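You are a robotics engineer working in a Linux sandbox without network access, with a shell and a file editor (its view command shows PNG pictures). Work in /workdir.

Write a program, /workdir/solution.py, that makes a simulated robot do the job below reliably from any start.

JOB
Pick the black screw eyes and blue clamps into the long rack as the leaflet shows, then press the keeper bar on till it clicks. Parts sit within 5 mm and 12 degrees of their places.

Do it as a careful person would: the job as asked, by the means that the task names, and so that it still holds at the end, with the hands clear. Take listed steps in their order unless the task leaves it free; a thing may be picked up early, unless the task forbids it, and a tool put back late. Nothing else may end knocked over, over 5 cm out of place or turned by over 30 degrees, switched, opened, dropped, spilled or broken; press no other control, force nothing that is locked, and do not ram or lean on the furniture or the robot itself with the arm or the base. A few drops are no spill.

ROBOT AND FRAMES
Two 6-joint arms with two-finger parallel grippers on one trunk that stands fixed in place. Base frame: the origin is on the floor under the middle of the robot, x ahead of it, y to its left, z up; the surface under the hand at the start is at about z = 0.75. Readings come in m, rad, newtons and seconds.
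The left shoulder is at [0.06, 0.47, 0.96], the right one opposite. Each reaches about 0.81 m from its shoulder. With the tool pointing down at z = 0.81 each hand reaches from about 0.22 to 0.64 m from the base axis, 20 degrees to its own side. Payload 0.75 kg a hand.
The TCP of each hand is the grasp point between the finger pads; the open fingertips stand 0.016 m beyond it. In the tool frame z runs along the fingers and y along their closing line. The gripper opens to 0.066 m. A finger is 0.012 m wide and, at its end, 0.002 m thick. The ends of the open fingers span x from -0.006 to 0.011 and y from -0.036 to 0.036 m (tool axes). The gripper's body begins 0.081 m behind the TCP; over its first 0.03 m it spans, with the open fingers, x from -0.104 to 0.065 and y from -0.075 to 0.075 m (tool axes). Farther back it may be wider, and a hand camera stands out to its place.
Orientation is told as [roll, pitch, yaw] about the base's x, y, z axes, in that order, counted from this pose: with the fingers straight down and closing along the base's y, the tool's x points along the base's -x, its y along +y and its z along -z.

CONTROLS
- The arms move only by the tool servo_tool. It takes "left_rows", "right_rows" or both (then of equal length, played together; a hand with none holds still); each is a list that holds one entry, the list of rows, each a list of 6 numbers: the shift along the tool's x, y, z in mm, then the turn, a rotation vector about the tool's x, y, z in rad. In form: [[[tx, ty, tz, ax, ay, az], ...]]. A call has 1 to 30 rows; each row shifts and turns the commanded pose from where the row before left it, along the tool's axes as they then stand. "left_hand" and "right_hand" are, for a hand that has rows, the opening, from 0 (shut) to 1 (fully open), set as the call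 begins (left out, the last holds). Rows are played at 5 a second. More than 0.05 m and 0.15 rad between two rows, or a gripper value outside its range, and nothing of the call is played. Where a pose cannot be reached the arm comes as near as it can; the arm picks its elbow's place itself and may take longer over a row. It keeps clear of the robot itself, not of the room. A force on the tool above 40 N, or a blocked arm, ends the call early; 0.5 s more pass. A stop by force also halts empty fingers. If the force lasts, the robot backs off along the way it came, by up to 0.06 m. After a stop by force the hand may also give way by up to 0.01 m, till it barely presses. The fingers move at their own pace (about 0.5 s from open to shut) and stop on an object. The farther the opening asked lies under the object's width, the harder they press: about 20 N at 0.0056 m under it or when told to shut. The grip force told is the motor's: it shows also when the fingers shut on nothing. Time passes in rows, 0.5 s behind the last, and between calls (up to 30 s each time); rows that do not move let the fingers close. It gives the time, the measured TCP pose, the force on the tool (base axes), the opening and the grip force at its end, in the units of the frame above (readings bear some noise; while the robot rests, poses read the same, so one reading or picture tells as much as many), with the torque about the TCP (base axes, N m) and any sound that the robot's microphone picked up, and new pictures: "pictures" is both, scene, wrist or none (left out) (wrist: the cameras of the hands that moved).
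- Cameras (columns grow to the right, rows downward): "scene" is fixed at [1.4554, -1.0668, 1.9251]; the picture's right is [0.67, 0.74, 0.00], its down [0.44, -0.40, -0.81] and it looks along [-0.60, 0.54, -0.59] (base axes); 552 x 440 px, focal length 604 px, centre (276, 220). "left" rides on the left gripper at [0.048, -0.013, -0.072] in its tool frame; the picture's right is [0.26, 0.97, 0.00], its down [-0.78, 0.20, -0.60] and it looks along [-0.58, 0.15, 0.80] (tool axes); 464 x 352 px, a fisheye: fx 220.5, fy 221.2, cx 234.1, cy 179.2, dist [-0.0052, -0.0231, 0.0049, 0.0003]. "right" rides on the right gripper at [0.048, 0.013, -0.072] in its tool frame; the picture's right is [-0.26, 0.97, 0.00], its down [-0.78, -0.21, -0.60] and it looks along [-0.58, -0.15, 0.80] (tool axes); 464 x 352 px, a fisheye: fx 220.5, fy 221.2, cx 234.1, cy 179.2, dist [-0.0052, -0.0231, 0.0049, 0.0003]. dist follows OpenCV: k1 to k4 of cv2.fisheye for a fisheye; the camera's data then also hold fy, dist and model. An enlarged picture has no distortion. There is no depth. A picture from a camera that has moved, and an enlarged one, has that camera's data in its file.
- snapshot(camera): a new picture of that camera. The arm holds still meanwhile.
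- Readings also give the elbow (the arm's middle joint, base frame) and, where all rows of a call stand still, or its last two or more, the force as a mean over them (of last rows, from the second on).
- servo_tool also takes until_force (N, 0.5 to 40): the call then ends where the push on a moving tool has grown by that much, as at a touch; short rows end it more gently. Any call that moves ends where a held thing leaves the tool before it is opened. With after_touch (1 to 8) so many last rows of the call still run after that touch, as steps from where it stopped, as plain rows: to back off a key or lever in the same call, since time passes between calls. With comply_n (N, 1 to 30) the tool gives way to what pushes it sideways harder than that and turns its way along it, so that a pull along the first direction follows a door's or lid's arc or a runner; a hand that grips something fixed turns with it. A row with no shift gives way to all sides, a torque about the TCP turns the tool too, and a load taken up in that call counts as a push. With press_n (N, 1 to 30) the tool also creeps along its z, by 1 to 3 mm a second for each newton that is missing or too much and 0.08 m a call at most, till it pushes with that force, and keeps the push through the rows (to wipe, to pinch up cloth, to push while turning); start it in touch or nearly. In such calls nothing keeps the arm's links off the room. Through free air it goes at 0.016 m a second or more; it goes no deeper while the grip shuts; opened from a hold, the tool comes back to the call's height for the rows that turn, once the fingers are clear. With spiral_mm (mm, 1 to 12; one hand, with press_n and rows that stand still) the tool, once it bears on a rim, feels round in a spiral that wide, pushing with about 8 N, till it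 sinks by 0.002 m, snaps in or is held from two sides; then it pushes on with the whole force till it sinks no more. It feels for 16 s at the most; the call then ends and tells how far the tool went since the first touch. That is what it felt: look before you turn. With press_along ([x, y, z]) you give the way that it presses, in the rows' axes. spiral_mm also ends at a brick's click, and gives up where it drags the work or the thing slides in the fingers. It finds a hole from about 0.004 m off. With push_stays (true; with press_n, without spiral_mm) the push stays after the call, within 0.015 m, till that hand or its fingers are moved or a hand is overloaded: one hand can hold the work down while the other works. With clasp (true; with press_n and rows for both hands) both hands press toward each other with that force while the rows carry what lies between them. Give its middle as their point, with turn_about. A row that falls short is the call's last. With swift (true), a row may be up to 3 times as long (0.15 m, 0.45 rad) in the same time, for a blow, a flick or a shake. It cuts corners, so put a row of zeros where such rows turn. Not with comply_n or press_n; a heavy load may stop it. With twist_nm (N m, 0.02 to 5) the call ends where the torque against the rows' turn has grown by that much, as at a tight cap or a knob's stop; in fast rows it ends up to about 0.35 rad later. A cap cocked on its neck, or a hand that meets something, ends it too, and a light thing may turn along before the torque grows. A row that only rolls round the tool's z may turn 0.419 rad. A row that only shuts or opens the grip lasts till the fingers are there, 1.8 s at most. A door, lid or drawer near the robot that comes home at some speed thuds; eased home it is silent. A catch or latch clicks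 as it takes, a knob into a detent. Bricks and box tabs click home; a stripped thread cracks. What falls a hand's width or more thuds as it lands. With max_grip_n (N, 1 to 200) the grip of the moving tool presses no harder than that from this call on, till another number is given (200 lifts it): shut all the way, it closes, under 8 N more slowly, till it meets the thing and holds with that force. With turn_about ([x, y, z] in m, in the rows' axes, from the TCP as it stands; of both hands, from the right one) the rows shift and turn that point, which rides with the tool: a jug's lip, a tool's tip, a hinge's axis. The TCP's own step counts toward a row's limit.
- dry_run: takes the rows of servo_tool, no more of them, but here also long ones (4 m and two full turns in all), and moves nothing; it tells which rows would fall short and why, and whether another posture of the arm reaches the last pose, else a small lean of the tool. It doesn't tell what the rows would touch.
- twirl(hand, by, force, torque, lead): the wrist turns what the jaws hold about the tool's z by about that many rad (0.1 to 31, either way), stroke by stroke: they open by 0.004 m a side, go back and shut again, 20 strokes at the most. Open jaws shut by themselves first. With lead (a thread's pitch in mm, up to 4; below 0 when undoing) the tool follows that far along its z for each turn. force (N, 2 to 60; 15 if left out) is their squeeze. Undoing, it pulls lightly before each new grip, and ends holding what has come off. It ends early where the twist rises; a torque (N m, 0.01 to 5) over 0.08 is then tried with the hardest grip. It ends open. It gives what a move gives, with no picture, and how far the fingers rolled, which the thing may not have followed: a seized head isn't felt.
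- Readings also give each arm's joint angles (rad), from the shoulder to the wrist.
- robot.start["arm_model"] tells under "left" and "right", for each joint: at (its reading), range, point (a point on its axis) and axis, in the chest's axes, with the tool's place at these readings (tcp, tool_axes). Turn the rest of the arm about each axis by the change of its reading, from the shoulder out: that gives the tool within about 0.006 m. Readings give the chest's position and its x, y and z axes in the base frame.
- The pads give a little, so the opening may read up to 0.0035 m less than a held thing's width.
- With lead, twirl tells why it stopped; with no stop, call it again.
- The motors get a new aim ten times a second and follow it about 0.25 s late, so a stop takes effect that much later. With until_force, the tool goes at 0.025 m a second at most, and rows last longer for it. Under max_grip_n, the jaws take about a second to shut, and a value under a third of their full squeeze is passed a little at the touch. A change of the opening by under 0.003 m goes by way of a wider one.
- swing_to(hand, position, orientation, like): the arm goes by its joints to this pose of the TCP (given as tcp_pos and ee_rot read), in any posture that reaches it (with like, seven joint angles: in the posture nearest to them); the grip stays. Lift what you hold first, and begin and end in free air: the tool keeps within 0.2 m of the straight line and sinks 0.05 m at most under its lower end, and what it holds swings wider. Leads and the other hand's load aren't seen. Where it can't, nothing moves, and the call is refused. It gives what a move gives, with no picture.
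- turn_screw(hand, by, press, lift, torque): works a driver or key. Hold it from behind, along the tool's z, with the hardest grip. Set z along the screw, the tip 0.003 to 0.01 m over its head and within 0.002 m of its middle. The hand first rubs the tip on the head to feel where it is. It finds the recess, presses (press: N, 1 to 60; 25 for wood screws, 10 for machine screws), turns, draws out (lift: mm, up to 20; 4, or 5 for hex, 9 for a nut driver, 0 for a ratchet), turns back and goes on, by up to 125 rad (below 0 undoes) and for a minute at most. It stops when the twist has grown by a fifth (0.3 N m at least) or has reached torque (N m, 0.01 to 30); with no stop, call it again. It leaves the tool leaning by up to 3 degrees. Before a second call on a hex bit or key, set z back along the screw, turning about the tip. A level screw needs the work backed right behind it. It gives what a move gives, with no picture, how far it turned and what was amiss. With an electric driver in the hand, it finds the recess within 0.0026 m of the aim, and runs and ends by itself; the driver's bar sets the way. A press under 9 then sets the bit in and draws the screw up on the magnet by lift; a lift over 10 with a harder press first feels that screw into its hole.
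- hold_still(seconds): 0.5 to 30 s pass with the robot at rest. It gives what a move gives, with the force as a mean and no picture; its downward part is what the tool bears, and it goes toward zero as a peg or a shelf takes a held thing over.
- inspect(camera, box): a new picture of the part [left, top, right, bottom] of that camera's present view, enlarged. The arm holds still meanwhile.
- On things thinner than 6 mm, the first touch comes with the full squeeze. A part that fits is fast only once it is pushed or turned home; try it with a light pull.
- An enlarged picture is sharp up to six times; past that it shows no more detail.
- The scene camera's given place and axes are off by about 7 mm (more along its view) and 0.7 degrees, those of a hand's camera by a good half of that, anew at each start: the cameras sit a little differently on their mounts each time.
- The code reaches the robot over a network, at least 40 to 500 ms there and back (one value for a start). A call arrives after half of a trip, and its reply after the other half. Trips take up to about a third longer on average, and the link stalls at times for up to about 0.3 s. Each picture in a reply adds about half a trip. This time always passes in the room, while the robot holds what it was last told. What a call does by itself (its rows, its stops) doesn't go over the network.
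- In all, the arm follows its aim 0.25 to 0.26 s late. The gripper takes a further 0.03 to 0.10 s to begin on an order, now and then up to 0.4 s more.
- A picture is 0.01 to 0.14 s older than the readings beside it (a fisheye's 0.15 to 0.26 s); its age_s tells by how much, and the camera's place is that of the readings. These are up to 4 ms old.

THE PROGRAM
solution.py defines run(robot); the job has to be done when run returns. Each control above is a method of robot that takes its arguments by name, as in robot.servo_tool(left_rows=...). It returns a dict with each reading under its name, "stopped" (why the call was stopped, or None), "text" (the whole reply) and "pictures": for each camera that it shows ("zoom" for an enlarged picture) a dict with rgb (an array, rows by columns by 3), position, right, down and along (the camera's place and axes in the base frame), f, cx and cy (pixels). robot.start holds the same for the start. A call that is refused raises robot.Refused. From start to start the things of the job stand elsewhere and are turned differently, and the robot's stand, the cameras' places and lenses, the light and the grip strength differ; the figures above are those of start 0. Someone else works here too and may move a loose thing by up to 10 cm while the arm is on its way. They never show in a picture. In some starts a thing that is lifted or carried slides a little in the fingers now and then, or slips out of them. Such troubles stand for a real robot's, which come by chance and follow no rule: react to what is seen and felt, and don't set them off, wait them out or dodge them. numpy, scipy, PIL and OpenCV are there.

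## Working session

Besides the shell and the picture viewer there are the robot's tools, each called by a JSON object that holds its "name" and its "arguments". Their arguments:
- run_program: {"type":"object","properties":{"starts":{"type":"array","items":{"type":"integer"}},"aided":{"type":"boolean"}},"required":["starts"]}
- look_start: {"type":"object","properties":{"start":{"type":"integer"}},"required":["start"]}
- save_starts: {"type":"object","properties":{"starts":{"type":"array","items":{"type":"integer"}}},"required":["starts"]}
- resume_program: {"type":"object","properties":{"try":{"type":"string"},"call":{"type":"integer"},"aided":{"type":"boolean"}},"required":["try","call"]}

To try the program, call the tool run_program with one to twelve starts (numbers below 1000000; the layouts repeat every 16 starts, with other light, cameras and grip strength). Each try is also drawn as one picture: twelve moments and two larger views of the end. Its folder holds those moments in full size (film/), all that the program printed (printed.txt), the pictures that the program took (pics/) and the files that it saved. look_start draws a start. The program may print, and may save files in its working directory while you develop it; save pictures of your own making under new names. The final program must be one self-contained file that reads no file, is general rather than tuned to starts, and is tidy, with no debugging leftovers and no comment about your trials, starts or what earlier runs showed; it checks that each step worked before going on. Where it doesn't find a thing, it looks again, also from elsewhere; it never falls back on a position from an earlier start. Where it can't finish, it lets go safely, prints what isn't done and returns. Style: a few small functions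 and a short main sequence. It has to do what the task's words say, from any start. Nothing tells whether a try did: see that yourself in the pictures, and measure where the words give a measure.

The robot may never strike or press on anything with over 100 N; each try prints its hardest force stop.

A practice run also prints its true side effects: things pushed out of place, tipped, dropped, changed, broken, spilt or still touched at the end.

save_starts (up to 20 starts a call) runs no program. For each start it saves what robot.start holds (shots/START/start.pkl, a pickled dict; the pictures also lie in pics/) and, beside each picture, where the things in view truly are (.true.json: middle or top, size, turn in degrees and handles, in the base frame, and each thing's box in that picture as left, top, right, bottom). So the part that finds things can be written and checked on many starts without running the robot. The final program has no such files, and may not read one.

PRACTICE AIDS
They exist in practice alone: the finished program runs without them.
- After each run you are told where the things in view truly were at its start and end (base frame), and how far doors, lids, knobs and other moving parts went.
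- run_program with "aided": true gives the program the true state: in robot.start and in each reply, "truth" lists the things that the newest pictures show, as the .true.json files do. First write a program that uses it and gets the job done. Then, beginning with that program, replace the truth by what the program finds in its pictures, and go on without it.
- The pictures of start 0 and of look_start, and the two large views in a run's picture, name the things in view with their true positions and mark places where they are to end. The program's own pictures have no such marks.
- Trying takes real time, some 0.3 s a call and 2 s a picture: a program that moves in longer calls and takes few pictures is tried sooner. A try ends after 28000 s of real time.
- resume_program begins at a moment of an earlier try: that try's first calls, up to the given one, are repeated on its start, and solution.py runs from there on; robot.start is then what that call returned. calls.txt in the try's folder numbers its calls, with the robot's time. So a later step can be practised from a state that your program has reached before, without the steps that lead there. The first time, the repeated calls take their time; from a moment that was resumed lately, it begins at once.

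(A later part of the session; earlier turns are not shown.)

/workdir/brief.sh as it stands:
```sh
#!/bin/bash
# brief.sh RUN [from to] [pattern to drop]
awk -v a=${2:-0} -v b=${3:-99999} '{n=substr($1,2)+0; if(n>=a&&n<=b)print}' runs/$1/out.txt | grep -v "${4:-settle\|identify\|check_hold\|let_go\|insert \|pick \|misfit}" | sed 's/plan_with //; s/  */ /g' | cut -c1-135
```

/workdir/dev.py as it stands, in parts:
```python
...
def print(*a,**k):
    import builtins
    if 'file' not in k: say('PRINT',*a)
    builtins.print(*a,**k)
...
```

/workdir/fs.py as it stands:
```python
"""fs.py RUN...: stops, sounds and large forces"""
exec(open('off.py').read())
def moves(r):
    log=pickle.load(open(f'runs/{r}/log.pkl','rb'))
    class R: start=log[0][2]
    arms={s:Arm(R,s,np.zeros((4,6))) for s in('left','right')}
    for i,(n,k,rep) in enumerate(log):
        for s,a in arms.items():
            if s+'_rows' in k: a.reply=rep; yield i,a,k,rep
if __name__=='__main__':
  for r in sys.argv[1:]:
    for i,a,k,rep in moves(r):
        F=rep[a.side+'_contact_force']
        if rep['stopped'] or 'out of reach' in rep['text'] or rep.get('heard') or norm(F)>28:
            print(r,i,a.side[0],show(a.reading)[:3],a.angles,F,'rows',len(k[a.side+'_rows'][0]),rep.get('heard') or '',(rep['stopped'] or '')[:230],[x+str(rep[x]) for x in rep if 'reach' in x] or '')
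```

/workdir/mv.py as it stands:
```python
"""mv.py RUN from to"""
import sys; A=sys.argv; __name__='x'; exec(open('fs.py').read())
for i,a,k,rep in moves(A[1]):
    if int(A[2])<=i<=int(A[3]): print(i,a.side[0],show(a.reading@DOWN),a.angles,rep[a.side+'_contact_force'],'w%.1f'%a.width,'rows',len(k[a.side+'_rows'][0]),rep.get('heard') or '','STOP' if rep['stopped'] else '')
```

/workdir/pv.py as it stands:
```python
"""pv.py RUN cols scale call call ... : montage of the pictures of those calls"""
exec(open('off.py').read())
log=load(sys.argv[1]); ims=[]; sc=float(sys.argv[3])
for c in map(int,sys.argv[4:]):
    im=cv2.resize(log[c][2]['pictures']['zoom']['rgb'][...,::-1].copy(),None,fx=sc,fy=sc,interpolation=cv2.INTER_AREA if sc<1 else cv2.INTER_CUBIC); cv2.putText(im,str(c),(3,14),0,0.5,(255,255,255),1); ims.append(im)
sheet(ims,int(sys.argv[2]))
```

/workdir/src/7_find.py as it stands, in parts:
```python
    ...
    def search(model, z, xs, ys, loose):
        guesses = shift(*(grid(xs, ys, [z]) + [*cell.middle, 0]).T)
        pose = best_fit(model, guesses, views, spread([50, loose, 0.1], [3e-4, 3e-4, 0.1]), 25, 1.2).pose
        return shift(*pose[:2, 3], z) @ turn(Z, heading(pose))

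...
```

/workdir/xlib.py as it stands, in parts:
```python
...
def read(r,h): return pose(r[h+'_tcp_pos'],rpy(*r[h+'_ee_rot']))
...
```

{"name": "run_program", "arguments": {"starts": [122,116,124,131,139,128], "aided": true}}

```text
start 122: the program ran to its end; ended at 808 s after 466 calls; force stops 0; side effects: none; picture: runs/030_start122/film.png
truly, at the start (base frame, m): peg rack middle [0.388, 0.08, 0.789], turned -90.0 degrees; black screw eye middle [0.381, 0.308, 0.764], turned -15.0 degrees; black screw eye middle [0.297, 0.29, 0.764], turned 99.0 degrees; black screw eye middle [0.21, -0.09, 0.753], turned 82.0 degrees; blue spring clamp middle [0.225, 0.036, 0.756], turned -82.0 degrees; blue spring clamp middle [0.264, 0.146, 0.767], turned -89.0 degrees; blue spring clamp middle [0.296, 0.06, 0.767], turned -105.0 degrees; keeper bar middle [0.425, 0.0, 0.775], turned -90.0 degrees; clamp lever middle [0.281, 0.064, 0.767], turned to -0.0 degrees (shut 0.0, open 27.0); test pad middle [0.34, 0.08, 0.755], turned -90.0 degrees; clamp lever middle [0.209, 0.033, 0.756], turned to -0.0 degrees (shut 0.0, open 27.0); clamp lever middle [0.248, 0.145, 0.767], turned to -0.0 degrees (shut 0.0, open 27.0); spring clamp middle [0.647, -0.059, 0.796], turned 60.0 degrees; clamp lever middle [0.662, -0.067, 0.796], turned to -0.0 degrees (shut 0.0, open 27.0); clamp tray middle [0.512, 0.31, 0.766], turned -90.0 degrees; screw eye middle [0.646, -0.166, 0.793], turned -74.0 degrees
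truly, at the end (base frame, m): peg rack middle [0.388, 0.079, 0.789], turned -90.0 degrees; black screw eye middle [0.39, 0.215, 0.778], turned 180.0 degrees; black screw eye middle [0.391, 0.168, 0.778], turned 179.0 degrees; black screw eye middle [0.39, 0.121, 0.778], turned 179.0 degrees; blue spring clamp middle [0.371, 0.012, 0.773], turned -2.0 degrees; blue spring clamp middle [0.372, -0.041, 0.773], turned 0.0 degrees; blue spring clamp middle [0.371, 0.066, 0.773], turned -1.0 degrees; keeper bar middle [0.414, 0.167, 0.815], turned -90.0 degrees; rack leaflet middle [0.329, -0.477, 0.883], turned -90.0 degrees
truly, parts that move: clamp lever turns from 0 (shut) to 27 (open) degrees: -0 at the start, -0 to -0 on the way, -0 at the end; clamp lever turns from 0 (shut) to 27 (open) degrees: -0 at the start, -0 to -0 on the way, -0 at the end; clamp lever turns from 0 (shut) to 27 (open) degrees: -0 at the start, -0 to -0 on the way, -0 at the end; clamp lever turns from 0 (shut) to 27 (open) degrees: -0 at the start, -0 to -0 on the way, -0 at the end; clamp lever turns from 0 (shut) to 27 (open) degrees: -0 at the start, -0 to -0 on the way, -0 at the end; clamp lever turns from 0 (shut) to 27 (open) degrees: -0 at the start, -0 to -0 on the way, -0 at the end; clamp lever turns from 0 (shut) to 27 (open) degrees: -0 at the start, -0 to -0 on the way, -0 at the end; clamp lever turns from 0 (shut) to 27 (open) degrees: -0 at the start, -0 to -0 on the way, -0 at the end
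Setback: practice give-up.
Setback: practice give-up.
The rack is filled and the keeper bar is on.

start 116: the program ran to its end; ended at 805 s after 484 calls; force stops 0; side effects: none; picture: runs/030_start116/film.png
truly, at the start (base frame, m): peg rack middle [0.438, 0.08, 0.789], turned -90.0 degrees; black screw eye middle [0.26, 0.114, 0.753], turned -86.0 degrees; black screw eye middle [0.306, 0.209, 0.764], turned 31.0 degrees; black screw eye middle [0.283, -0.1, 0.764], turned 74.0 degrees; blue spring clamp middle [0.519, -0.114, 0.756], turned -101.0 degrees; blue spring clamp middle [0.334, 0.283, 0.767], turned -162.0 degrees; blue spring clamp middle [0.295, -0.188, 0.767], turned 47.0 degrees; keeper bar middle [0.474, 0.0, 0.775], turned -90.0 degrees; clamp lever middle [0.308, -0.198, 0.767], turned to -0.0 degrees (shut 0.0, open 27.0); clamp lever middle [0.505, -0.113, 0.763], turned to -0.0 degrees (shut 0.0, open 27.0); clamp lever middle [0.329, 0.298, 0.767], turned to -0.0 degrees (shut 0.0, open 27.0); test pad middle [0.39, 0.08, 0.755], turned -90.0 degrees; rack leaflet middle [0.372, -0.46, 0.883], turned -85.0 degrees; clamp tray middle [0.562, 0.31, 0.766], turned -90.0 degrees; screw eye middle [0.696, -0.167, 0.793], turned -75.0 degrees
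truly, at the end (base frame, m): peg rack middle [0.437, 0.081, 0.789], turned -89.0 degrees; black screw eye middle [0.437, 0.123, 0.778], turned 180.0 degrees; black screw eye middle [0.436, 0.217, 0.778], turned 180.0 degrees; black screw eye middle [0.438, 0.17, 0.778], turned 180.0 degrees; blue spring clamp middle [0.42, 0.066, 0.773], turned 1.0 degrees; blue spring clamp middle [0.421, 0.013, 0.773], turned 1.0 degrees; blue spring clamp middle [0.421, -0.042, 0.773], turned 0.0 degrees; keeper bar middle [0.462, 0.169, 0.815], turned -89.0 degrees; rack leaflet middle [0.372, -0.46, 0.883], turned -85.0 degrees
truly, parts that move: clamp lever turns from 0 (shut) to 27 (open) degrees: -0 at the start, -0 to -0 on the way, -0 at the end; clamp lever turns from 0 (shut) to 27 (open) degrees: -0 at the start, -0 to -0 on the way, -0 at the end; clamp lever turns from 0 (shut) to 27 (open) degrees: -0 at the start, -0 to -0 on the way, -0 at the end; clamp lever turns from 0 (shut) to 27 (open) degrees: -0 at the start, -0 to -0 on the way, -0 at the end; clamp lever turns from 0 (shut) to 27 (open) degrees: -0 at the start, -0 to -0 on the way, -0 at the end; clamp lever turns from 0 (shut) to 27 (open) degrees: -0 at the start, -0 to -0 on the way, -0 at the end; clamp lever turns from 0 (shut) to 27 (open) degrees: -0 at the start, -0 to -0 on the way, -0 at the end; clamp lever turns from 0 (shut) to 27 (open) degrees: -0 at the start, -0 to -0 on the way, -0 at the end
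Setback: practice give-up.
Setback: practice give-up.
The rack is filled and the keeper bar is on.

start 124: the program ran to its end; ended at 896 s after 525 calls; force stops 0; side effects: none; picture: runs/030_start124/film.png
truly, at the start (base frame, m): peg rack middle [0.538, 0.13, 0.789], turned -90.0 degrees; black screw eye middle [0.414, 0.116, 0.764], turned -21.0 degrees; black screw eye middle [0.391, 0.301, 0.764], turned -98.0 degrees; black screw eye middle [0.488, -0.146, 0.764], turned -176.0 degrees; blue spring clamp middle [0.366, -0.098, 0.752], turned 103.0 degrees; blue spring clamp middle [0.395, 0.394, 0.767], turned 7.0 degrees; blue spring clamp middle [0.513, -0.085, 0.767], turned -100.0 degrees; keeper bar middle [0.575, 0.05, 0.775], turned -90.0 degrees; clamp lever middle [0.365, -0.093, 0.767], turned to -0.0 degrees (shut 0.0, open 27.0); clamp lever middle [0.398, 0.379, 0.767], turned to -0.0 degrees (shut 0.0, open 27.0); clamp lever middle [0.498, -0.083, 0.767], turned to -0.0 degrees (shut 0.0, open 27.0); test pad middle [0.49, 0.13, 0.755], turned -90.0 degrees; rack leaflet middle [0.497, -0.423, 0.883], turned -99.0 degrees; clamp tray middle [0.662, 0.36, 0.766], turned -90.0 degrees
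truly, at the end (base frame, m): peg rack middle [0.536, 0.128, 0.789], turned -89.0 degrees; black screw eye middle [0.537, 0.169, 0.778], turned -178.0 degrees; black screw eye middle [0.536, 0.216, 0.778], turned -179.0 degrees; black screw eye middle [0.536, 0.262, 0.778], turned -180.0 degrees; blue spring clamp middle [0.519, 0.115, 0.773], turned 1.0 degrees; blue spring clamp middle [0.52, 0.06, 0.773], turned 0.0 degrees; blue spring clamp middle [0.522, 0.005, 0.773], turned 1.0 degrees; keeper bar middle [0.56, 0.216, 0.815], turned -89.0 degrees; rack leaflet middle [0.497, -0.423, 0.883], turned -99.0 degrees
truly, parts that move: clamp lever turns from 0 (shut) to 27 (open) degrees: -0 at the start, -0 to -0 on the way, -0 at the end; clamp lever turns from 0 (shut) to 27 (open) degrees: -0 at the start, -0 to -0 on the way, -0 at the end; clamp lever turns from 0 (shut) to 27 (open) degrees: -0 at the start, -0 to -0 on the way, -0 at the end; clamp lever turns from 0 (shut) to 27 (open) degrees: -0 at the start, -0 to -0 on the way, -0 at the end; clamp lever turns from 0 (shut) to 27 (open) degrees: -0 at the start, -0 to -0 on the way, -0 at the end; clamp lever turns from 0 (shut) to 27 (open) degrees: -0 at the start, -0 to -0 on the way, -0 at the end; clamp lever turns from 0 (shut) to 27 (open) degrees: -0 at the start, -0 to -0 on the way, -0 at the end; clamp lever turns from 0 (shut) to 27 (open) degrees: -0 at the start, -0 to -0 on the way, -0 at the end
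Setback: practice give-up.
Setback: practice give-up.
The rack is filled and the keeper bar is on.

start 131: the program ran to its end; ended at 1292 s after 665 calls; force stops 0; side effects: none; picture: runs/030_start131/film.png
truly, at the start (base frame, m): peg rack middle [0.388, 0.13, 0.789], turned -90.0 degrees; black screw eye middle [0.327, 0.477, 0.753], turned 49.0 degrees; black screw eye middle [0.3, 0.339, 0.764], turned -174.0 degrees; black screw eye middle [0.229, 0.017, 0.764], turned 51.0 degrees; blue spring clamp middle [0.236, 0.168, 0.767], turned 169.0 degrees; blue spring clamp middle [0.207, 0.109, 0.752], turned 73.0 degrees; blue spring clamp middle [0.313, -0.106, 0.767], turned 30.0 degrees; keeper bar middle [0.425, 0.05, 0.775], turned -90.0 degrees; clamp lever middle [0.209, 0.114, 0.767], turned to -0.0 degrees (shut 0.0, open 27.0); test pad middle [0.34, 0.13, 0.755], turned -90.0 degrees; clamp lever middle [0.322, -0.119, 0.767], turned to -0.0 degrees (shut 0.0, open 27.0); clamp lever middle [0.238, 0.183, 0.767], turned to -0.0 degrees (shut 0.0, open 27.0); clamp tray middle [0.512, 0.36, 0.766], turned -90.0 degrees; eye tray middle [0.512, 0.515, 0.766], turned -90.0 degrees; spring clamp middle [0.647, -0.009, 0.796], turned 60.0 degrees; clamp lever middle [0.662, -0.017, 0.796], turned to -0.0 degrees (shut 0.0, open 27.0)
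truly, at the end (base frame, m): peg rack middle [0.382, 0.13, 0.789], turned -91.0 degrees; black screw eye middle [0.387, 0.265, 0.778], turned 178.0 degrees; black screw eye middle [0.386, 0.218, 0.778], turned 179.0 degrees; black screw eye middle [0.386, 0.17, 0.778], turned 178.0 degrees; blue spring clamp middle [0.365, 0.117, 0.773], turned -1.0 degrees; blue spring clamp middle [0.363, 0.063, 0.773], turned -1.0 degrees; blue spring clamp middle [0.363, 0.008, 0.773], turned -1.0 degrees; keeper bar middle [0.41, 0.217, 0.815], turned -91.0 degrees; rack leaflet middle [0.332, -0.433, 0.883], turned -95.0 degrees
truly, parts that move: clamp lever turns from 0 (shut) to 27 (open) degrees: -0 at the start, -0 to -0 on the way, -0 at the end; clamp lever turns from 0 (shut) to 27 (open) degrees: -0 at the start, -0 to -0 on the way, -0 at the end; clamp lever turns from 0 (shut) to 27 (open) degrees: -0 at the start, -0 to -0 on the way, -0 at the end; clamp lever turns from 0 (shut) to 27 (open) degrees: -0 at the start, -0 to -0 on the way, -0 at the end; clamp lever turns from 0 (shut) to 27 (open) degrees: -0 at the start, -0 to -0 on the way, -0 at the end; clamp lever turns from 0 (shut) to 27 (open) degrees: -0 at the start, -0 to -0 on the way, -0 at the end; clamp lever turns from 0 (shut) to 27 (open) degrees: -0 at the start, -0 to -0 on the way, -0 at the end; clamp lever turns from 0 (shut) to 27 (open) degrees: -0 at the start, -0 to -0 on the way, -0 at the end
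Setback: practice give-up.
Setback: practice give-up.
The rack is filled and the keeper bar is on.

start 139: the program ran to its end; ended at 770 s after 401 calls; force stops 0; side effects: none; picture: runs/030_start139/film.png
truly, at the start (base frame, m): peg rack middle [0.438, 0.08, 0.789], turned -90.0 degrees; black screw eye middle [0.431, 0.425, 0.753], turned -37.0 degrees; black screw eye middle [0.327, 0.223, 0.764], turned 41.0 degrees; black screw eye middle [0.268, -0.015, 0.758], turned 106.0 degrees; blue spring clamp middle [0.381, -0.167, 0.767], turned -69.0 degrees; blue spring clamp middle [0.254, 0.355, 0.756], turned 116.0 degrees; blue spring clamp middle [0.276, 0.115, 0.766], turned -153.0 degrees; keeper bar middle [0.475, 0.0, 0.775], turned -90.0 degrees; clamp lever middle [0.366, -0.174, 0.767], turned to -0.0 degrees (shut 0.0, open 27.0); test pad middle [0.39, 0.08, 0.755], turned -90.0 degrees; clamp lever middle [0.269, 0.129, 0.763], turned to -0.0 degrees (shut 0.0, open 27.0); screw eye middle [0.696, -0.167, 0.793], turned -75.0 degrees; spring clamp middle [0.697, -0.06, 0.796], turned 60.0 degrees; clamp lever middle [0.712, -0.067, 0.796], turned to -0.0 degrees (shut 0.0, open 27.0); rack leaflet middle [0.389, -0.457, 0.883], turned -88.0 degrees; clamp lever middle [0.267, 0.363, 0.763], turned to -0.0 degrees (shut 0.0, open 27.0)
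truly, at the end (base frame, m): peg rack middle [0.438, 0.08, 0.789], turned -90.0 degrees; black screw eye middle [0.44, 0.216, 0.778], turned 179.0 degrees; black screw eye middle [0.44, 0.168, 0.778], turned 179.0 degrees; black screw eye middle [0.441, 0.12, 0.778], turned 179.0 degrees; blue spring clamp middle [0.421, -0.041, 0.773], turned 1.0 degrees; blue spring clamp middle [0.421, 0.013, 0.773], turned -2.0 degrees; blue spring clamp middle [0.421, 0.066, 0.773], turned -1.0 degrees; keeper bar middle [0.464, 0.168, 0.815], turned 90.0 degrees; rack leaflet middle [0.389, -0.457, 0.883], turned -88.0 degrees
truly, parts that move: clamp lever turns from 0 (shut) to 27 (open) degrees: -0 at the start, -0 to -0 on the way, -0 at the end; clamp lever turns from 0 (shut) to 27 (open) degrees: -0 at the start, -0 to -0 on the way, -0 at the end; clamp lever turns from 0 (shut) to 27 (open) degrees: -0 at the start, -0 to -0 on the way, -0 at the end; clamp lever turns from 0 (shut) to 27 (open) degrees: -0 at the start, -0 to -0 on the way, -0 at the end; clamp lever turns from 0 (shut) to 27 (open) degrees: -0 at the start, -0 to -0 on the way, -0 at the end; clamp lever turns from 0 (shut) to 27 (open) degrees: -0 at the start, -0 to -0 on the way, -0 at the end; clamp lever turns from 0 (shut) to 27 (open) degrees: -0 at the start, -0 to -0 on the way, -0 at the end; clamp lever turns from 0 (shut) to 27 (open) degrees: -0 at the start, -0 to -0 on the way, -0 at the end
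Setback: practice give-up.
Setback: practice give-up.
The rack is filled and the keeper bar is on.

start 128: the program ran to its end; ended at 945 s after 459 calls; force stops 0; side effects: none; picture: runs/030_start128/film.png
truly, at the start (base frame, m): peg rack middle [0.377, 0.131, 0.789], turned -91.0 degrees; black screw eye middle [0.321, 0.417, 0.764], turned 160.0 degrees; black screw eye middle [0.235, 0.326, 0.764], turned 9.0 degrees; black screw eye middle [0.292, 0.032, 0.764], turned 91.0 degrees; blue spring clamp middle [0.262, -0.141, 0.767], turned 89.0 degrees; blue spring clamp middle [0.233, 0.138, 0.767], turned 0.0 degrees; blue spring clamp middle [0.408, -0.124, 0.767], turned -45.0 degrees; keeper bar middle [0.412, 0.051, 0.775], turned -91.0 degrees; clamp lever middle [0.397, -0.135, 0.767], turned to -0.0 degrees (shut 0.0, open 27.0); clamp lever middle [0.278, -0.141, 0.767], turned to -0.0 degrees (shut 0.0, open 27.0); clamp tray middle [0.512, 0.36, 0.766], turned -90.0 degrees; test pad middle [0.329, 0.132, 0.755], turned -91.0 degrees; clamp lever middle [0.234, 0.122, 0.767], turned to -0.0 degrees (shut 0.0, open 27.0); eye tray middle [0.512, 0.515, 0.766], turned -90.0 degrees; spring clamp middle [0.647, -0.01, 0.796], turned 60.0 degrees; screw eye middle [0.646, -0.117, 0.793], turned -75.0 degrees
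truly, at the end (base frame, m): peg rack middle [0.373, 0.131, 0.789], turned -91.0 degrees; black screw eye middle [0.378, 0.266, 0.778], turned 178.0 degrees; black screw eye middle [0.376, 0.171, 0.778], turned 179.0 degrees; black screw eye middle [0.376, 0.218, 0.778], turned 177.0 degrees; blue spring clamp middle [0.356, 0.118, 0.773], turned -1.0 degrees; blue spring clamp middle [0.354, 0.009, 0.773], turned -1.0 degrees; blue spring clamp middle [0.355, 0.063, 0.773], turned 0.0 degrees; keeper bar middle [0.401, 0.219, 0.815], turned -91.0 degrees; rack leaflet middle [0.323, -0.424, 0.883], turned -86.0 degrees
truly, parts that move: clamp lever turns from 0 (shut) to 27 (open) degrees: -0 at the start, -0 to -0 on the way, -0 at the end; clamp lever turns from 0 (shut) to 27 (open) degrees: -0 at the start, -0 to -0 on the way, -0 at the end; clamp lever turns from 0 (shut) to 27 (open) degrees: -0 at the start, -0 to -0 on the way, -0 at the end; clamp lever turns from 0 (shut) to 27 (open) degrees: -0 at the start, -0 to -0 on the way, -0 at the end; clamp lever turns from 0 (shut) to 27 (open) degrees: -0 at the start, -0 to -0 on the way, -0 at the end; clamp lever turns from 0 (shut) to 27 (open) degrees: -0 at the start, -0 to -0 on the way, -0 at the end; clamp lever turns from 0 (shut) to 27 (open) degrees: -0 at the start, -0 to -0 on the way, -0 at the end; clamp lever turns from 0 (shut) to 27 (open) degrees: -0 at the start, -0 to -0 on the way, -0 at the end
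Setback: practice give-up.
Setback: practice give-up.
The rack is filled and the keeper bar is on.
```

```bash
cd /workdir && ./brief.sh 030_start131 170 9999 'settle\|identify\|check_hold\|let_go\|insert \|pick \|plan inf\|survey\|find_\|free_hands\|learn\|set_down' | cut -c1-110 | head -90; grep -h 'check_hold.*grip<[12][0-9]\.' runs/030_start*/out.txt | sed 's/  */ /g' | cut -c1-90
```

```text
[171] plan 15.7 R grip<-2.8 -2.3 1.1|-24.3 3.4 -70.3> to<268.1 -79.7 771.8|131.2 9.9 -41.0> 
[182] examine R seated=False <-128.4 -210.3 2.2|118.1 14.9 -89.7> 
[182] transfer clamp<264.4 -81.1 769.2|118.4 14.9 -89.7>
[186] examine R seated=False <-128.0 -210.0 1.8|119.4 15.1 -94.7> 
[186] plan 16.7 L grip<-2.6 -1.3 0.7|165.1 -0.0 -100.0> to<268.1 -79.7 771.8|131.2 9.9 -41.0> 
[186] plan 15.4 R grip<-2.6 -1.3 0.0|-14.9 0.0 90.0> to<269.2 -79.4 771.8|101.2 9.9 -41.0> 
[195] plan 15.1 R grip<-2.6 -1.3 0.0|-14.9 0.0 90.0> to<269.2 -109.4 771.8|101.2 9.9 -41.0> 
[206] examine R seated=False <-132.4 -234.5 14.2|99.9 29.8 -99.6> 
[206] transfer clamp<260.6 -105.4 781.2|100.2 29.8 -99.6>
[210] examine R seated=False <-130.3 -237.6 3.2|100.5 11.3 -88.1> 
[210] plan 18.5 L grip<-3.0 -2.9 0.0|5.1 0.0 90.0> to<268.1 -79.7 771.8|131.2 9.9 -41.0> 
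[210] plan 15.4 R grip<-2.6 -1.3 0.0|165.1 0.0 -90.0> to<269.2 -79.4 771.8|101.2 9.9 -41.0> 
[218] plan 15.1 R grip<-2.6 -1.3 0.0|165.1 0.0 -90.0> to<269.2 -79.4 771.8|101.2 9.9 -41.0> 
[229] examine R seated=False <-131.7 -207.1 2.1|88.2 15.1 -89.9> 
[229] transfer clamp<261.1 -77.9 769.1|88.6 15.1 -89.9>
[233] examine R seated=False <-131.4 -206.9 2.3|88.4 15.2 -89.5> 
[233] plan 15.5 L grip<-2.6 -1.3 0.0|165.1 0.0 -90.0> to<268.1 -79.7 771.8|131.2 9.9 -41.0> 
[233] plan 15.4 R grip<-2.6 -1.3 0.0|-14.9 0.0 90.0> to<269.2 -79.4 771.8|101.2 9.9 -41.0> 
[242] plan 15.4 R grip<-2.6 -1.3 0.0|-14.9 0.0 90.0> to<269.2 -79.4 771.8|101.2 9.9 -41.0> 
[255] examine R seated=False <-133.5 -204.7 5.6|76.2 0.0 -0.0> 
[255] transfer clamp<259.3 -75.5 772.6|76.5 0.0 -0.0>
[259] examine R seated=False <-129.8 -204.1 2.1|84.1 15.1 -89.6> 
[259] plan 15.4 L grip<-2.6 -1.3 0.0|165.1 0.0 -90.0> to<268.1 -79.7 771.8|131.2 9.9 -41.0> 
[259] plan 15.4 R grip<-2.6 -1.3 0.0|-14.9 0.0 90.0> to<269.2 -79.4 771.8|101.2 9.9 -41.0> 
[267] plan 14.1 R grip<-2.6 -1.3 0.0|-14.9 0.0 90.0> to<269.2 -109.4 771.8|101.2 9.9 -41.0> 
[278] examine R seated=False <-133.5 -233.7 14.0|98.2 28.9 -100.4> 
[278] transfer clamp<259.5 -104.5 781.0|98.6 28.9 -100.4>
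[282] examine R seated=False <-132.0 -237.7 2.3|98.3 15.1 -89.5> 
[282] plan 17.8 L grip<-2.8 -2.1 0.5|175.0 1.7 -99.9> to<268.1 -79.7 771.8|131.2 9.9 -41.0> 
[282] plan 15.4 R grip<-2.6 -1.3 0.0|-14.9 0.0 90.0> to<269.2 -79.4 771.8|101.2 9.9 -41.0> 
[291] plan 15.4 R grip<-2.6 -1.3 0.0|-14.9 0.0 90.0> to<269.2 -79.4 771.8|101.2 9.9 -41.0> 
[302] examine R seated=False <-131.1 -202.9 14.7|94.7 28.9 -101.9> 
[302] transfer clamp<261.7 -73.7 781.7|95.1 28.9 -101.9>
[306] examine R seated=False <-129.9 -207.3 0.5|94.6 14.8 -89.8> 
[306] plan 15.4 L grip<-2.6 -1.3 0.0|165.1 0.0 -90.0> to<268.1 -79.7 771.8|131.2 9.9 -41.0> 
[306] plan 15.4 R grip<-2.6 -1.3 0.0|-14.9 0.0 90.0> to<269.2 -79.4 771.8|101.2 9.9 -41.0> 
[314] plan 15.4 R grip<-2.6 -1.3 0.0|-14.9 0.0 90.0> to<269.2 -79.4 771.8|101.2 9.9 -41.0> 
[325] examine R seated=False <-113.2 -204.4 -1.0|105.3 -0.0 -0.0> 
[325] transfer clamp<279.5 -75.1 766.0|105.7 -0.0 -0.0>
[329] examine R seated=False <-113.6 -205.0 -0.6|105.2 0.0 0.0> 
[329] plan 0.9 L grip<-17.4 -13.0 1.2|14.9 10.0 -0.0> to<374.0 108.1 773.0|0.4 0.0 0.0> 
[329] plan 0.0 R grip<-17.4 13.0 0.3|-14.9 0.0 -0.0> to<374.8 0.1 773.0|0.4 0.0 0.0> 
[338] plan 0.0 R grip<-17.4 13.0 0.3|-14.9 0.0 -0.0> to<374.8 0.1 773.0|0.4 0.0 0.0> 
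[340] transfer FAILED practice give-up
[340] PRINT Setback: practice give-up.
[382] transfer clamp<279.0 -76.4 763.8|104.7 -0.0 -0.0>
[386] examine R seated=False <-111.2 -205.2 -0.8|104.6 -0.0 0.0> 
[386] plan 0.9 L grip<-17.4 -13.0 1.2|14.9 10.0 -0.0> to<373.4 108.2 773.0|0.4 0.0 0.0> 
[386] plan 0.0 R grip<-17.4 13.0 0.3|-14.9 0.0 -0.0> to<374.2 0.2 773.0|0.4 0.0 0.0> 
[394] plan 0.0 R grip<-17.4 13.0 0.3|-14.9 0.0 -0.0> to<374.2 0.2 773.0|0.4 0.0 0.0> 
[396] transfer FAILED practice give-up
[396] PRINT Setback: practice give-up.
[435] transfer clamp<324.5 -117.5 760.2|30.1 0.0 0.0>
[439] examine R seated=False <-70.1 -244.6 -1.4|30.1 0.0 -0.0> 
[439] plan 6.1 L grip<-17.6 12.1 0.5|-14.9 0.0 -20.0> to<373.1 108.0 773.0|0.3 0.0 0.0> 
[439] plan 0.0 R grip<-17.4 13.0 0.3|-14.9 0.0 -0.0> to<373.8 0.0 773.0|0.3 0.0 0.0> 
[447] plan 0.0 R grip<-17.4 13.0 0.3|-14.9 0.0 -0.0> to<373.8 0.0 773.0|0.3 0.0 0.0> 
[456] misfit 0.89 0.0 <-0.3 0.2 1.2|-0.0 -0.2 0.3> 
[463] examine R seated=True <-17.0 -130.2 5.1|0.2 0.0 0.0> 
[463] transfer clamp<238.9 175.9 763.6|169.3 0.0 -0.0>
[468] examine L seated=False <-148.2 48.2 -2.3|168.8 -0.0 -0.0> 
[468] plan -19.8 L grip<20.0 0.0 -1.0|0.0 0.0 -0.0> to<271.1 -21.2 767.1|0.0 0.0 0.0> cpu3
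[468] plan 10.1 R grip<-17.6 12.1 0.5|-14.9 0.0 -20.0> to<271.1 -21.2 767.1|0.0 0.0 0.0> 
[476] plan 4.0 L grip<20.0 0.0 -1.0|0.0 0.0 -0.0> to<271.1 -21.2 767.1|0.0 0.0 0.0> 
[487] examine L seated=False <-118.6 -147.6 -1.5|-0.3 0.0 -0.0> 
[487] transfer clamp<271.8 -20.4 765.5|0.3 0.0 -0.0>
[491] examine L seated=False <-118.6 -148.0 -1.3|-0.3 0.0 -0.0> 
[491] plan 0.0 L grip<-17.4 -13.0 0.3|14.9 0.0 -0.0> to<371.8 106.2 773.0|0.5 0.0 0.0> 
[491] plan 0.9 R grip<-17.4 -13.0 1.2|14.9 -10.0 -0.0> to<372.3 52.2 773.0|0.5 0.0 0.0> 
[500] plan 0.0 L grip<-17.4 -13.0 0.3|14.9 0.0 -0.0> to<371.8 106.2 773.0|0.5 0.0 0.0> 
[508] misfit 0.93 0.0 <-0.4 -0.7 -0.2|-0.3 -0.1 -0.0> 
[515] examine L seated=True <-17.0 -22.1 5.6|-0.5 0.0 -0.0> 
[515] transfer clamp<281.4 -76.3 763.9|104.4 -0.0 -0.0>
[520] examine R seated=False <-110.3 -205.8 0.1|104.1 -0.0 0.0> 
[520] plan -20.0 L grip<20.0 0.0 -1.0|180.0 0.0 -0.0> to<266.8 -81.2 767.1|180.0 0.0 0.0> cpu3
[520] plan -20.0 R grip<20.0 0.0 -1.0|0.0 0.0 -0.0> to<271.1 -81.2 767.1|0.0 0.0 0.0> cpu2
[526] examine L seated=False <-109.5 -205.1 -1.6|103.9 -0.0 0.0> 
[526] plan -20.0 L grip<20.0 0.0 -1.0|180.0 0.0 -0.0> to<266.8 -81.2 767.1|180.0 0.0 0.0> cpu3
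[536] plan 4.0 L grip<20.0 0.0 -1.0|180.0 0.0 -0.0> to<266.8 -81.2 767.1|180.0 0.0 0.0> 
[548] examine L seated=False <-123.8 -209.6 -2.0|177.9 -0.0 0.0> 
[548] transfer clamp<267.8 -79.8 765.0|178.3 -0.0 0.0>
[554] examine R seated=False <-125.0 -211.0 -0.3|178.1 -0.0 0.0> 
[554] plan 0.0 L grip<-17.4 -13.0 0.3|14.9 0.0 -0.0> to<373.3 54.6 773.0|0.3 0.0 0.0> 
[554] plan 0.9 R grip<-17.4 -13.0 1.2|14.9 -10.0 -0.0> to<373.3 54.6 773.0|0.3 0.0 0.0> 
[560] examine L seated=False <-123.9 -209.7 -1.6|178.0 -0.0 0.0> 
[560] plan 0.0 L grip<-17.4 -13.0 0.3|14.9 0.0 -0.0> to<373.3 54.6 773.0|0.3 0.0 0.0> 
[569] plan 0.0 L grip<-17.4 -13.0 0.3|14.9 0.0 -0.0> to<373.3 54.6 773.0|0.3 0.0 0.0> 
[579] misfit 1.46 0.0 <-1.4 0.2 -1.1|-0.0 0.2 0.3> 
[586] examine L seated=False <-18.3 -73.8 7.2|-0.1 1.5 -6.2> 
[586] transfer clamp<371.3 53.3 774.2|0.0 1.5 -6.2>
[307] check_hold w11.5 grip<19.6 -0.1 -0.9|-0.1 0.0 -0.0> plain n23/25 s0.88/0.89 rack Fal
[309] check_hold w11.4 grip<19.8 0.1 -0.8|0.7 0.0 -0.0> plain n22/21 s0.92/0.81 rack False
[80] check_hold w7.2 grip<11.3 -0.6 -2.0|-88.7 -10.0 -0.1> plain n71/77 s0.83/0.87 rack Tr
[82] check_hold w7.2 grip<11.4 -0.6 -2.0|-88.8 -10.0 -0.1> plain n73/77 s0.87/0.89 rack Tr
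[368] check_hold w12.7 grip<19.1 0.3 -1.9|-0.4 -0.0 0.0> plain n36/37 s0.95/0.95 rack Fals
[370] check_hold w12.7 grip<18.9 0.1 -2.1|-0.8 -0.0 0.0> plain n38/39 s0.97/1.00 rack Fals
[426] check_hold w11.8 grip<20.0 -0.2 -1.5|0.6 -0.0 -0.0> plain n36/36 s0.92/0.92 rack Fal
[428] check_hold w11.8 grip<19.9 -0.2 -1.6|0.5 -0.0 0.0> plain n33/32 s0.94/0.94 rack Fals
[291] check_hold w11.0 grip<20.4 -0.4 -2.9|179.6 0.0 0.0> plain n64/65 s0.96/0.98 rack Fal
[293] check_hold w10.6 grip<20.4 -0.5 -3.1|179.4 0.0 0.0> plain n62/64 s0.98/0.98 rack Tru
[347] check_hold w13.2 grip<19.1 -0.3 -1.0|0.1 -10.0 -0.0> plain n43/48 s0.94/0.92 rack Fa
[351] check_hold w13.1 grip<19.2 -0.2 -1.3|0.4 -10.0 -0.0> plain n46/49 s0.94/0.94 rack Fa
[476] check_hold w12.0 grip<20.1 -0.0 -2.3|-1.2 -0.0 0.0> plain n43/44 s0.96/1.00 rack Fal
[478] check_hold w11.7 grip<19.7 -0.1 -3.3|-0.7 -0.0 0.0> plain n45/45 s1.00/1.00 rack Fal
[536] check_hold w10.9 grip<19.6 -0.3 -1.0|177.9 0.0 0.0> plain n59/72 s0.97/0.91 rack Fal
[539] check_hold w10.3 grip<21.5 -0.2 -1.1|-179.4 0.0 0.0> plain n56/62 s0.96/0.98 rack Fa
[79] check_hold w7.3 grip<11.8 -0.4 -0.3|-87.5 -9.6 -5.5> FREE n48/57 s0.55/0.65 rack Fals
[82] check_hold w7.3 grip<11.8 -0.3 -0.6|-86.7 -8.6 -9.2> FREE n54/62 s0.61/0.70 rack Fals
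```

```bash
cd /workdir && cat > an59.py <<'E'
import glob,re,sys
for f in sorted(glob.glob(f'runs/{sys.argv[1]}_start*/out.txt')):
    if '024_' in f: continue
    L=open(f).read().splitlines()
    for i,l in enumerate(L):
        m=re.search(r'set_down (.) <.*\|(\S+) (\S+) (\S+)>',l)
        if m and abs(float(m[4]))>30 and i and 'plan' in L[i-1] and abs(float(re.search(r'grip<.*? (\S+)> to',L[i-1])[1]))>60:
            ch=next(x for x in L[i:] if 'check_hold' in x); st=next(x for x in L[i:] if 'settle' in x); ex=[x for x in L[i:] if 'examine' in x][1]
            print(f[5:-8],l.split(']')[0],m[1],m[2],m[4],re.search(r'w\S+ grip<.*?> \w+',ch)[0],'->',re.search(r'\S+ \S+>|FAILED',ex)[0])
E
python an59.py '0[123][0-9]'; python mv.py 030_start131 220 226;  python mv.py 030_start131 316 322; python pv.py 030_start131 4 0.8 213 218 220 229
```

```text
020_start23 [249 L -11.2 41.0 w10.8 grip<-3.5 3.0 0.1|-156.4 1.1 88.2> plain -> 0.0 -0.0>
020_start28 [286 R 48.8 41.0 w10.8 grip<-2.2 1.6 -0.1|-164.3 -0.1 90.0> plain -> 0.0 0.0>
021_start35 [188 R -131.2 41.0 w10.7 grip<-5.2 1.9 -1.1|-154.9 0.0 90.0> FREE -> 0.0 0.0>
021_start39 [219 L 78.8 41.0 w10.9 grip<-0.1 -1.2 -0.5|-175.5 0.7 92.1> plain -> -0.0 -0.0>
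021_start51 [183 R -131.2 41.0 w10.8 grip<-2.2 1.7 -0.7|-154.3 -0.0 90.0> FREE -> 0.0 0.0>
021_start55 [201 L -11.2 41.0 w10.9 grip<-3.2 1.8 0.1|-164.5 1.2 88.8> plain -> 0.0 -0.0>
022_start60 [326 R -78.8 -41.0 w11.3 grip<-1.9 -2.5 -0.9|-3.7 -3.5 85.2> plain -> 0.0 0.0>
022_start67 [181 R 101.2 -41.0 w10.8 grip<-0.7 -1.7 0.1|154.2 -0.0 -90.0> plain -> 0.0 0.0>
022_start71 [180 L -11.2 41.0 w10.7 grip<-2.7 1.4 -0.2|-167.4 0.0 90.0> plain -> 0.0 0.0>
022_start87 [213 L -11.2 41.0 w10.8 grip<-3.9 2.0 0.0|-165.4 0.1 90.0> plain -> 0.0 0.0>
023_start92 [298 R -78.8 -41.0 w10.6 grip<-0.4 -6.9 0.1|-6.0 -3.3 80.9> plain -> 0.0 0.0>
025_start103 [223 L 18.8 41.0 w10.9 grip<-2.4 1.6 -0.1|-165.1 0.0 90.1> plain -> 0.0 0.0>
025_start108 [284 R -78.8 -41.0 w10.7 grip<-3.2 -2.3 0.2|164.9 0.0 -90.0> plain -> 0.0 -0.0>
029_start119 [352 L -11.2 41.0 w10.6 grip<-1.8 1.7 -0.1|-164.6 1.5 88.4> plain -> 0.0 -0.0>
029_start124 [534 R -78.8 -41.0 w10.7 grip<-2.3 -2.2 -0.1|162.3 -0.0 -90.0> plain -> 0.0 -0.0>
030_start124 [258 R -78.8 -41.0 w10.8 grip<-3.0 -4.8 -0.8|-10.3 -3.7 84.4> FREE -> 0.0 0.0>
030_start131 [171 R 131.2 -41.0 w11.0 grip<-2.2 -1.0 0.5|152.3 0.0 -90.0> plain -> 15.1 -94.7>
030_start131 [195 R 101.2 -41.0 w10.9 grip<-2.0 -2.6 -0.4|-4.9 -2.9 82.8> FREE -> 11.3 -88.1>
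030_start131 [218 R 101.2 -41.0 w10.7 grip<-2.2 -0.7 0.7|162.1 1.4 -89.0> plain -> 15.2 -89.5>
030_start131 [242 R 101.2 -41.0 w10.7 grip<-2.7 -2.5 -0.8|-23.0 -2.6 84.1> FREE -> 15.1 -89.6>
030_start131 [267 R 101.2 -41.0 w10.9 grip<-2.1 -1.2 -1.0|-5.5 -3.5 84.5> plain -> 15.1 -89.5>
030_start131 [291 R 101.2 -41.0 w10.8 grip<-1.5 -2.2 -0.1|-8.3 -1.2 81.8> FREE -> 14.8 -89.8>
030_start131 [314 R 101.2 -41.0 w11.0 grip<-3.3 -1.0 -0.1|-15.0 -0.0 90.0> FREE -> 0.0 0.0>
221 r [283.2 -70.8 811.6  85.8  -8.7  50.4] [ 0.78  1.1   1.04  0.7   1.6  -0.99] [-4.4, -5.4, 2.9] w10.7 rows 8  
222 r [283.2 -71.8 800.1  85.6  -8.2  50.3] [ 0.78  1.12  1.03  0.69  1.59 -1.  ] [-5.1, -4.5, 3.6] w10.7 rows 4  
223 r [283.2 -71.8 800.1  85.5  -8.2  50.3] [ 0.78  1.12  1.04  0.69  1.58 -1.  ] [2.6, 1.9, -2.1] w10.7 rows 2  
224 r [283.2 -71.5 800.3  85.5  -8.2  50.4] [ 0.78  1.12  1.03  0.7   1.59 -1.  ] [-2.1, -2.6, 0.3] w17.6 rows 4  
225 r [314.6 -75.5 830.   86.1  -8.7  50.6] [ 0.73  1.14  0.89  0.68  1.72 -0.96] [-9.8, -8.1, 2.9] w17.6 rows 9  
226 r [274.  -27.7 872.1  14.5   3.8   2.3] [1.09 0.77 1.16 0.08 1.22 0.81] [6.9, 10.4, -2.1] w44.6 rows 15  
317 r [283.6 -78.3 810.1 -92.8   5.6 -51.4] [0.78 1.12 1.   0.67 1.66 2.18] [-7.5, -8.1, 3.0] w11.0 rows 8  
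318 r [286.4 -79.2 800.1 -93.    5.8 -51.4] [0.77 1.15 0.99 0.67 1.65 2.17] [-6.4, -5.5, 3.6] w11.0 rows 4  
319 r [286.4 -79.  800.2 -93.    5.8 -51.4] [0.77 1.15 0.99 0.67 1.65 2.17] [-4.2, -4.0, 0.2] w11.0 rows 2  
320 r [286.5 -78.8 800.4 -93.    5.9 -51.4] [0.77 1.15 0.99 0.67 1.65 2.17] [-4.0, -3.6, 0.4] w18.1 rows 4  
321 r [319.1 -81.  830.7 -92.4   6.5 -51.6] [0.73 1.17 0.83 0.65 1.78 2.21] [-10.2, -9.2, 2.2] w18.1 rows 9  
322 r [274.6 -27.4 871.1  14.6   3.7   2.2] [1.09 0.78 1.16 0.08 1.22 0.81] [5.6, 11.3, -2.6] w44.7 rows 18  
```

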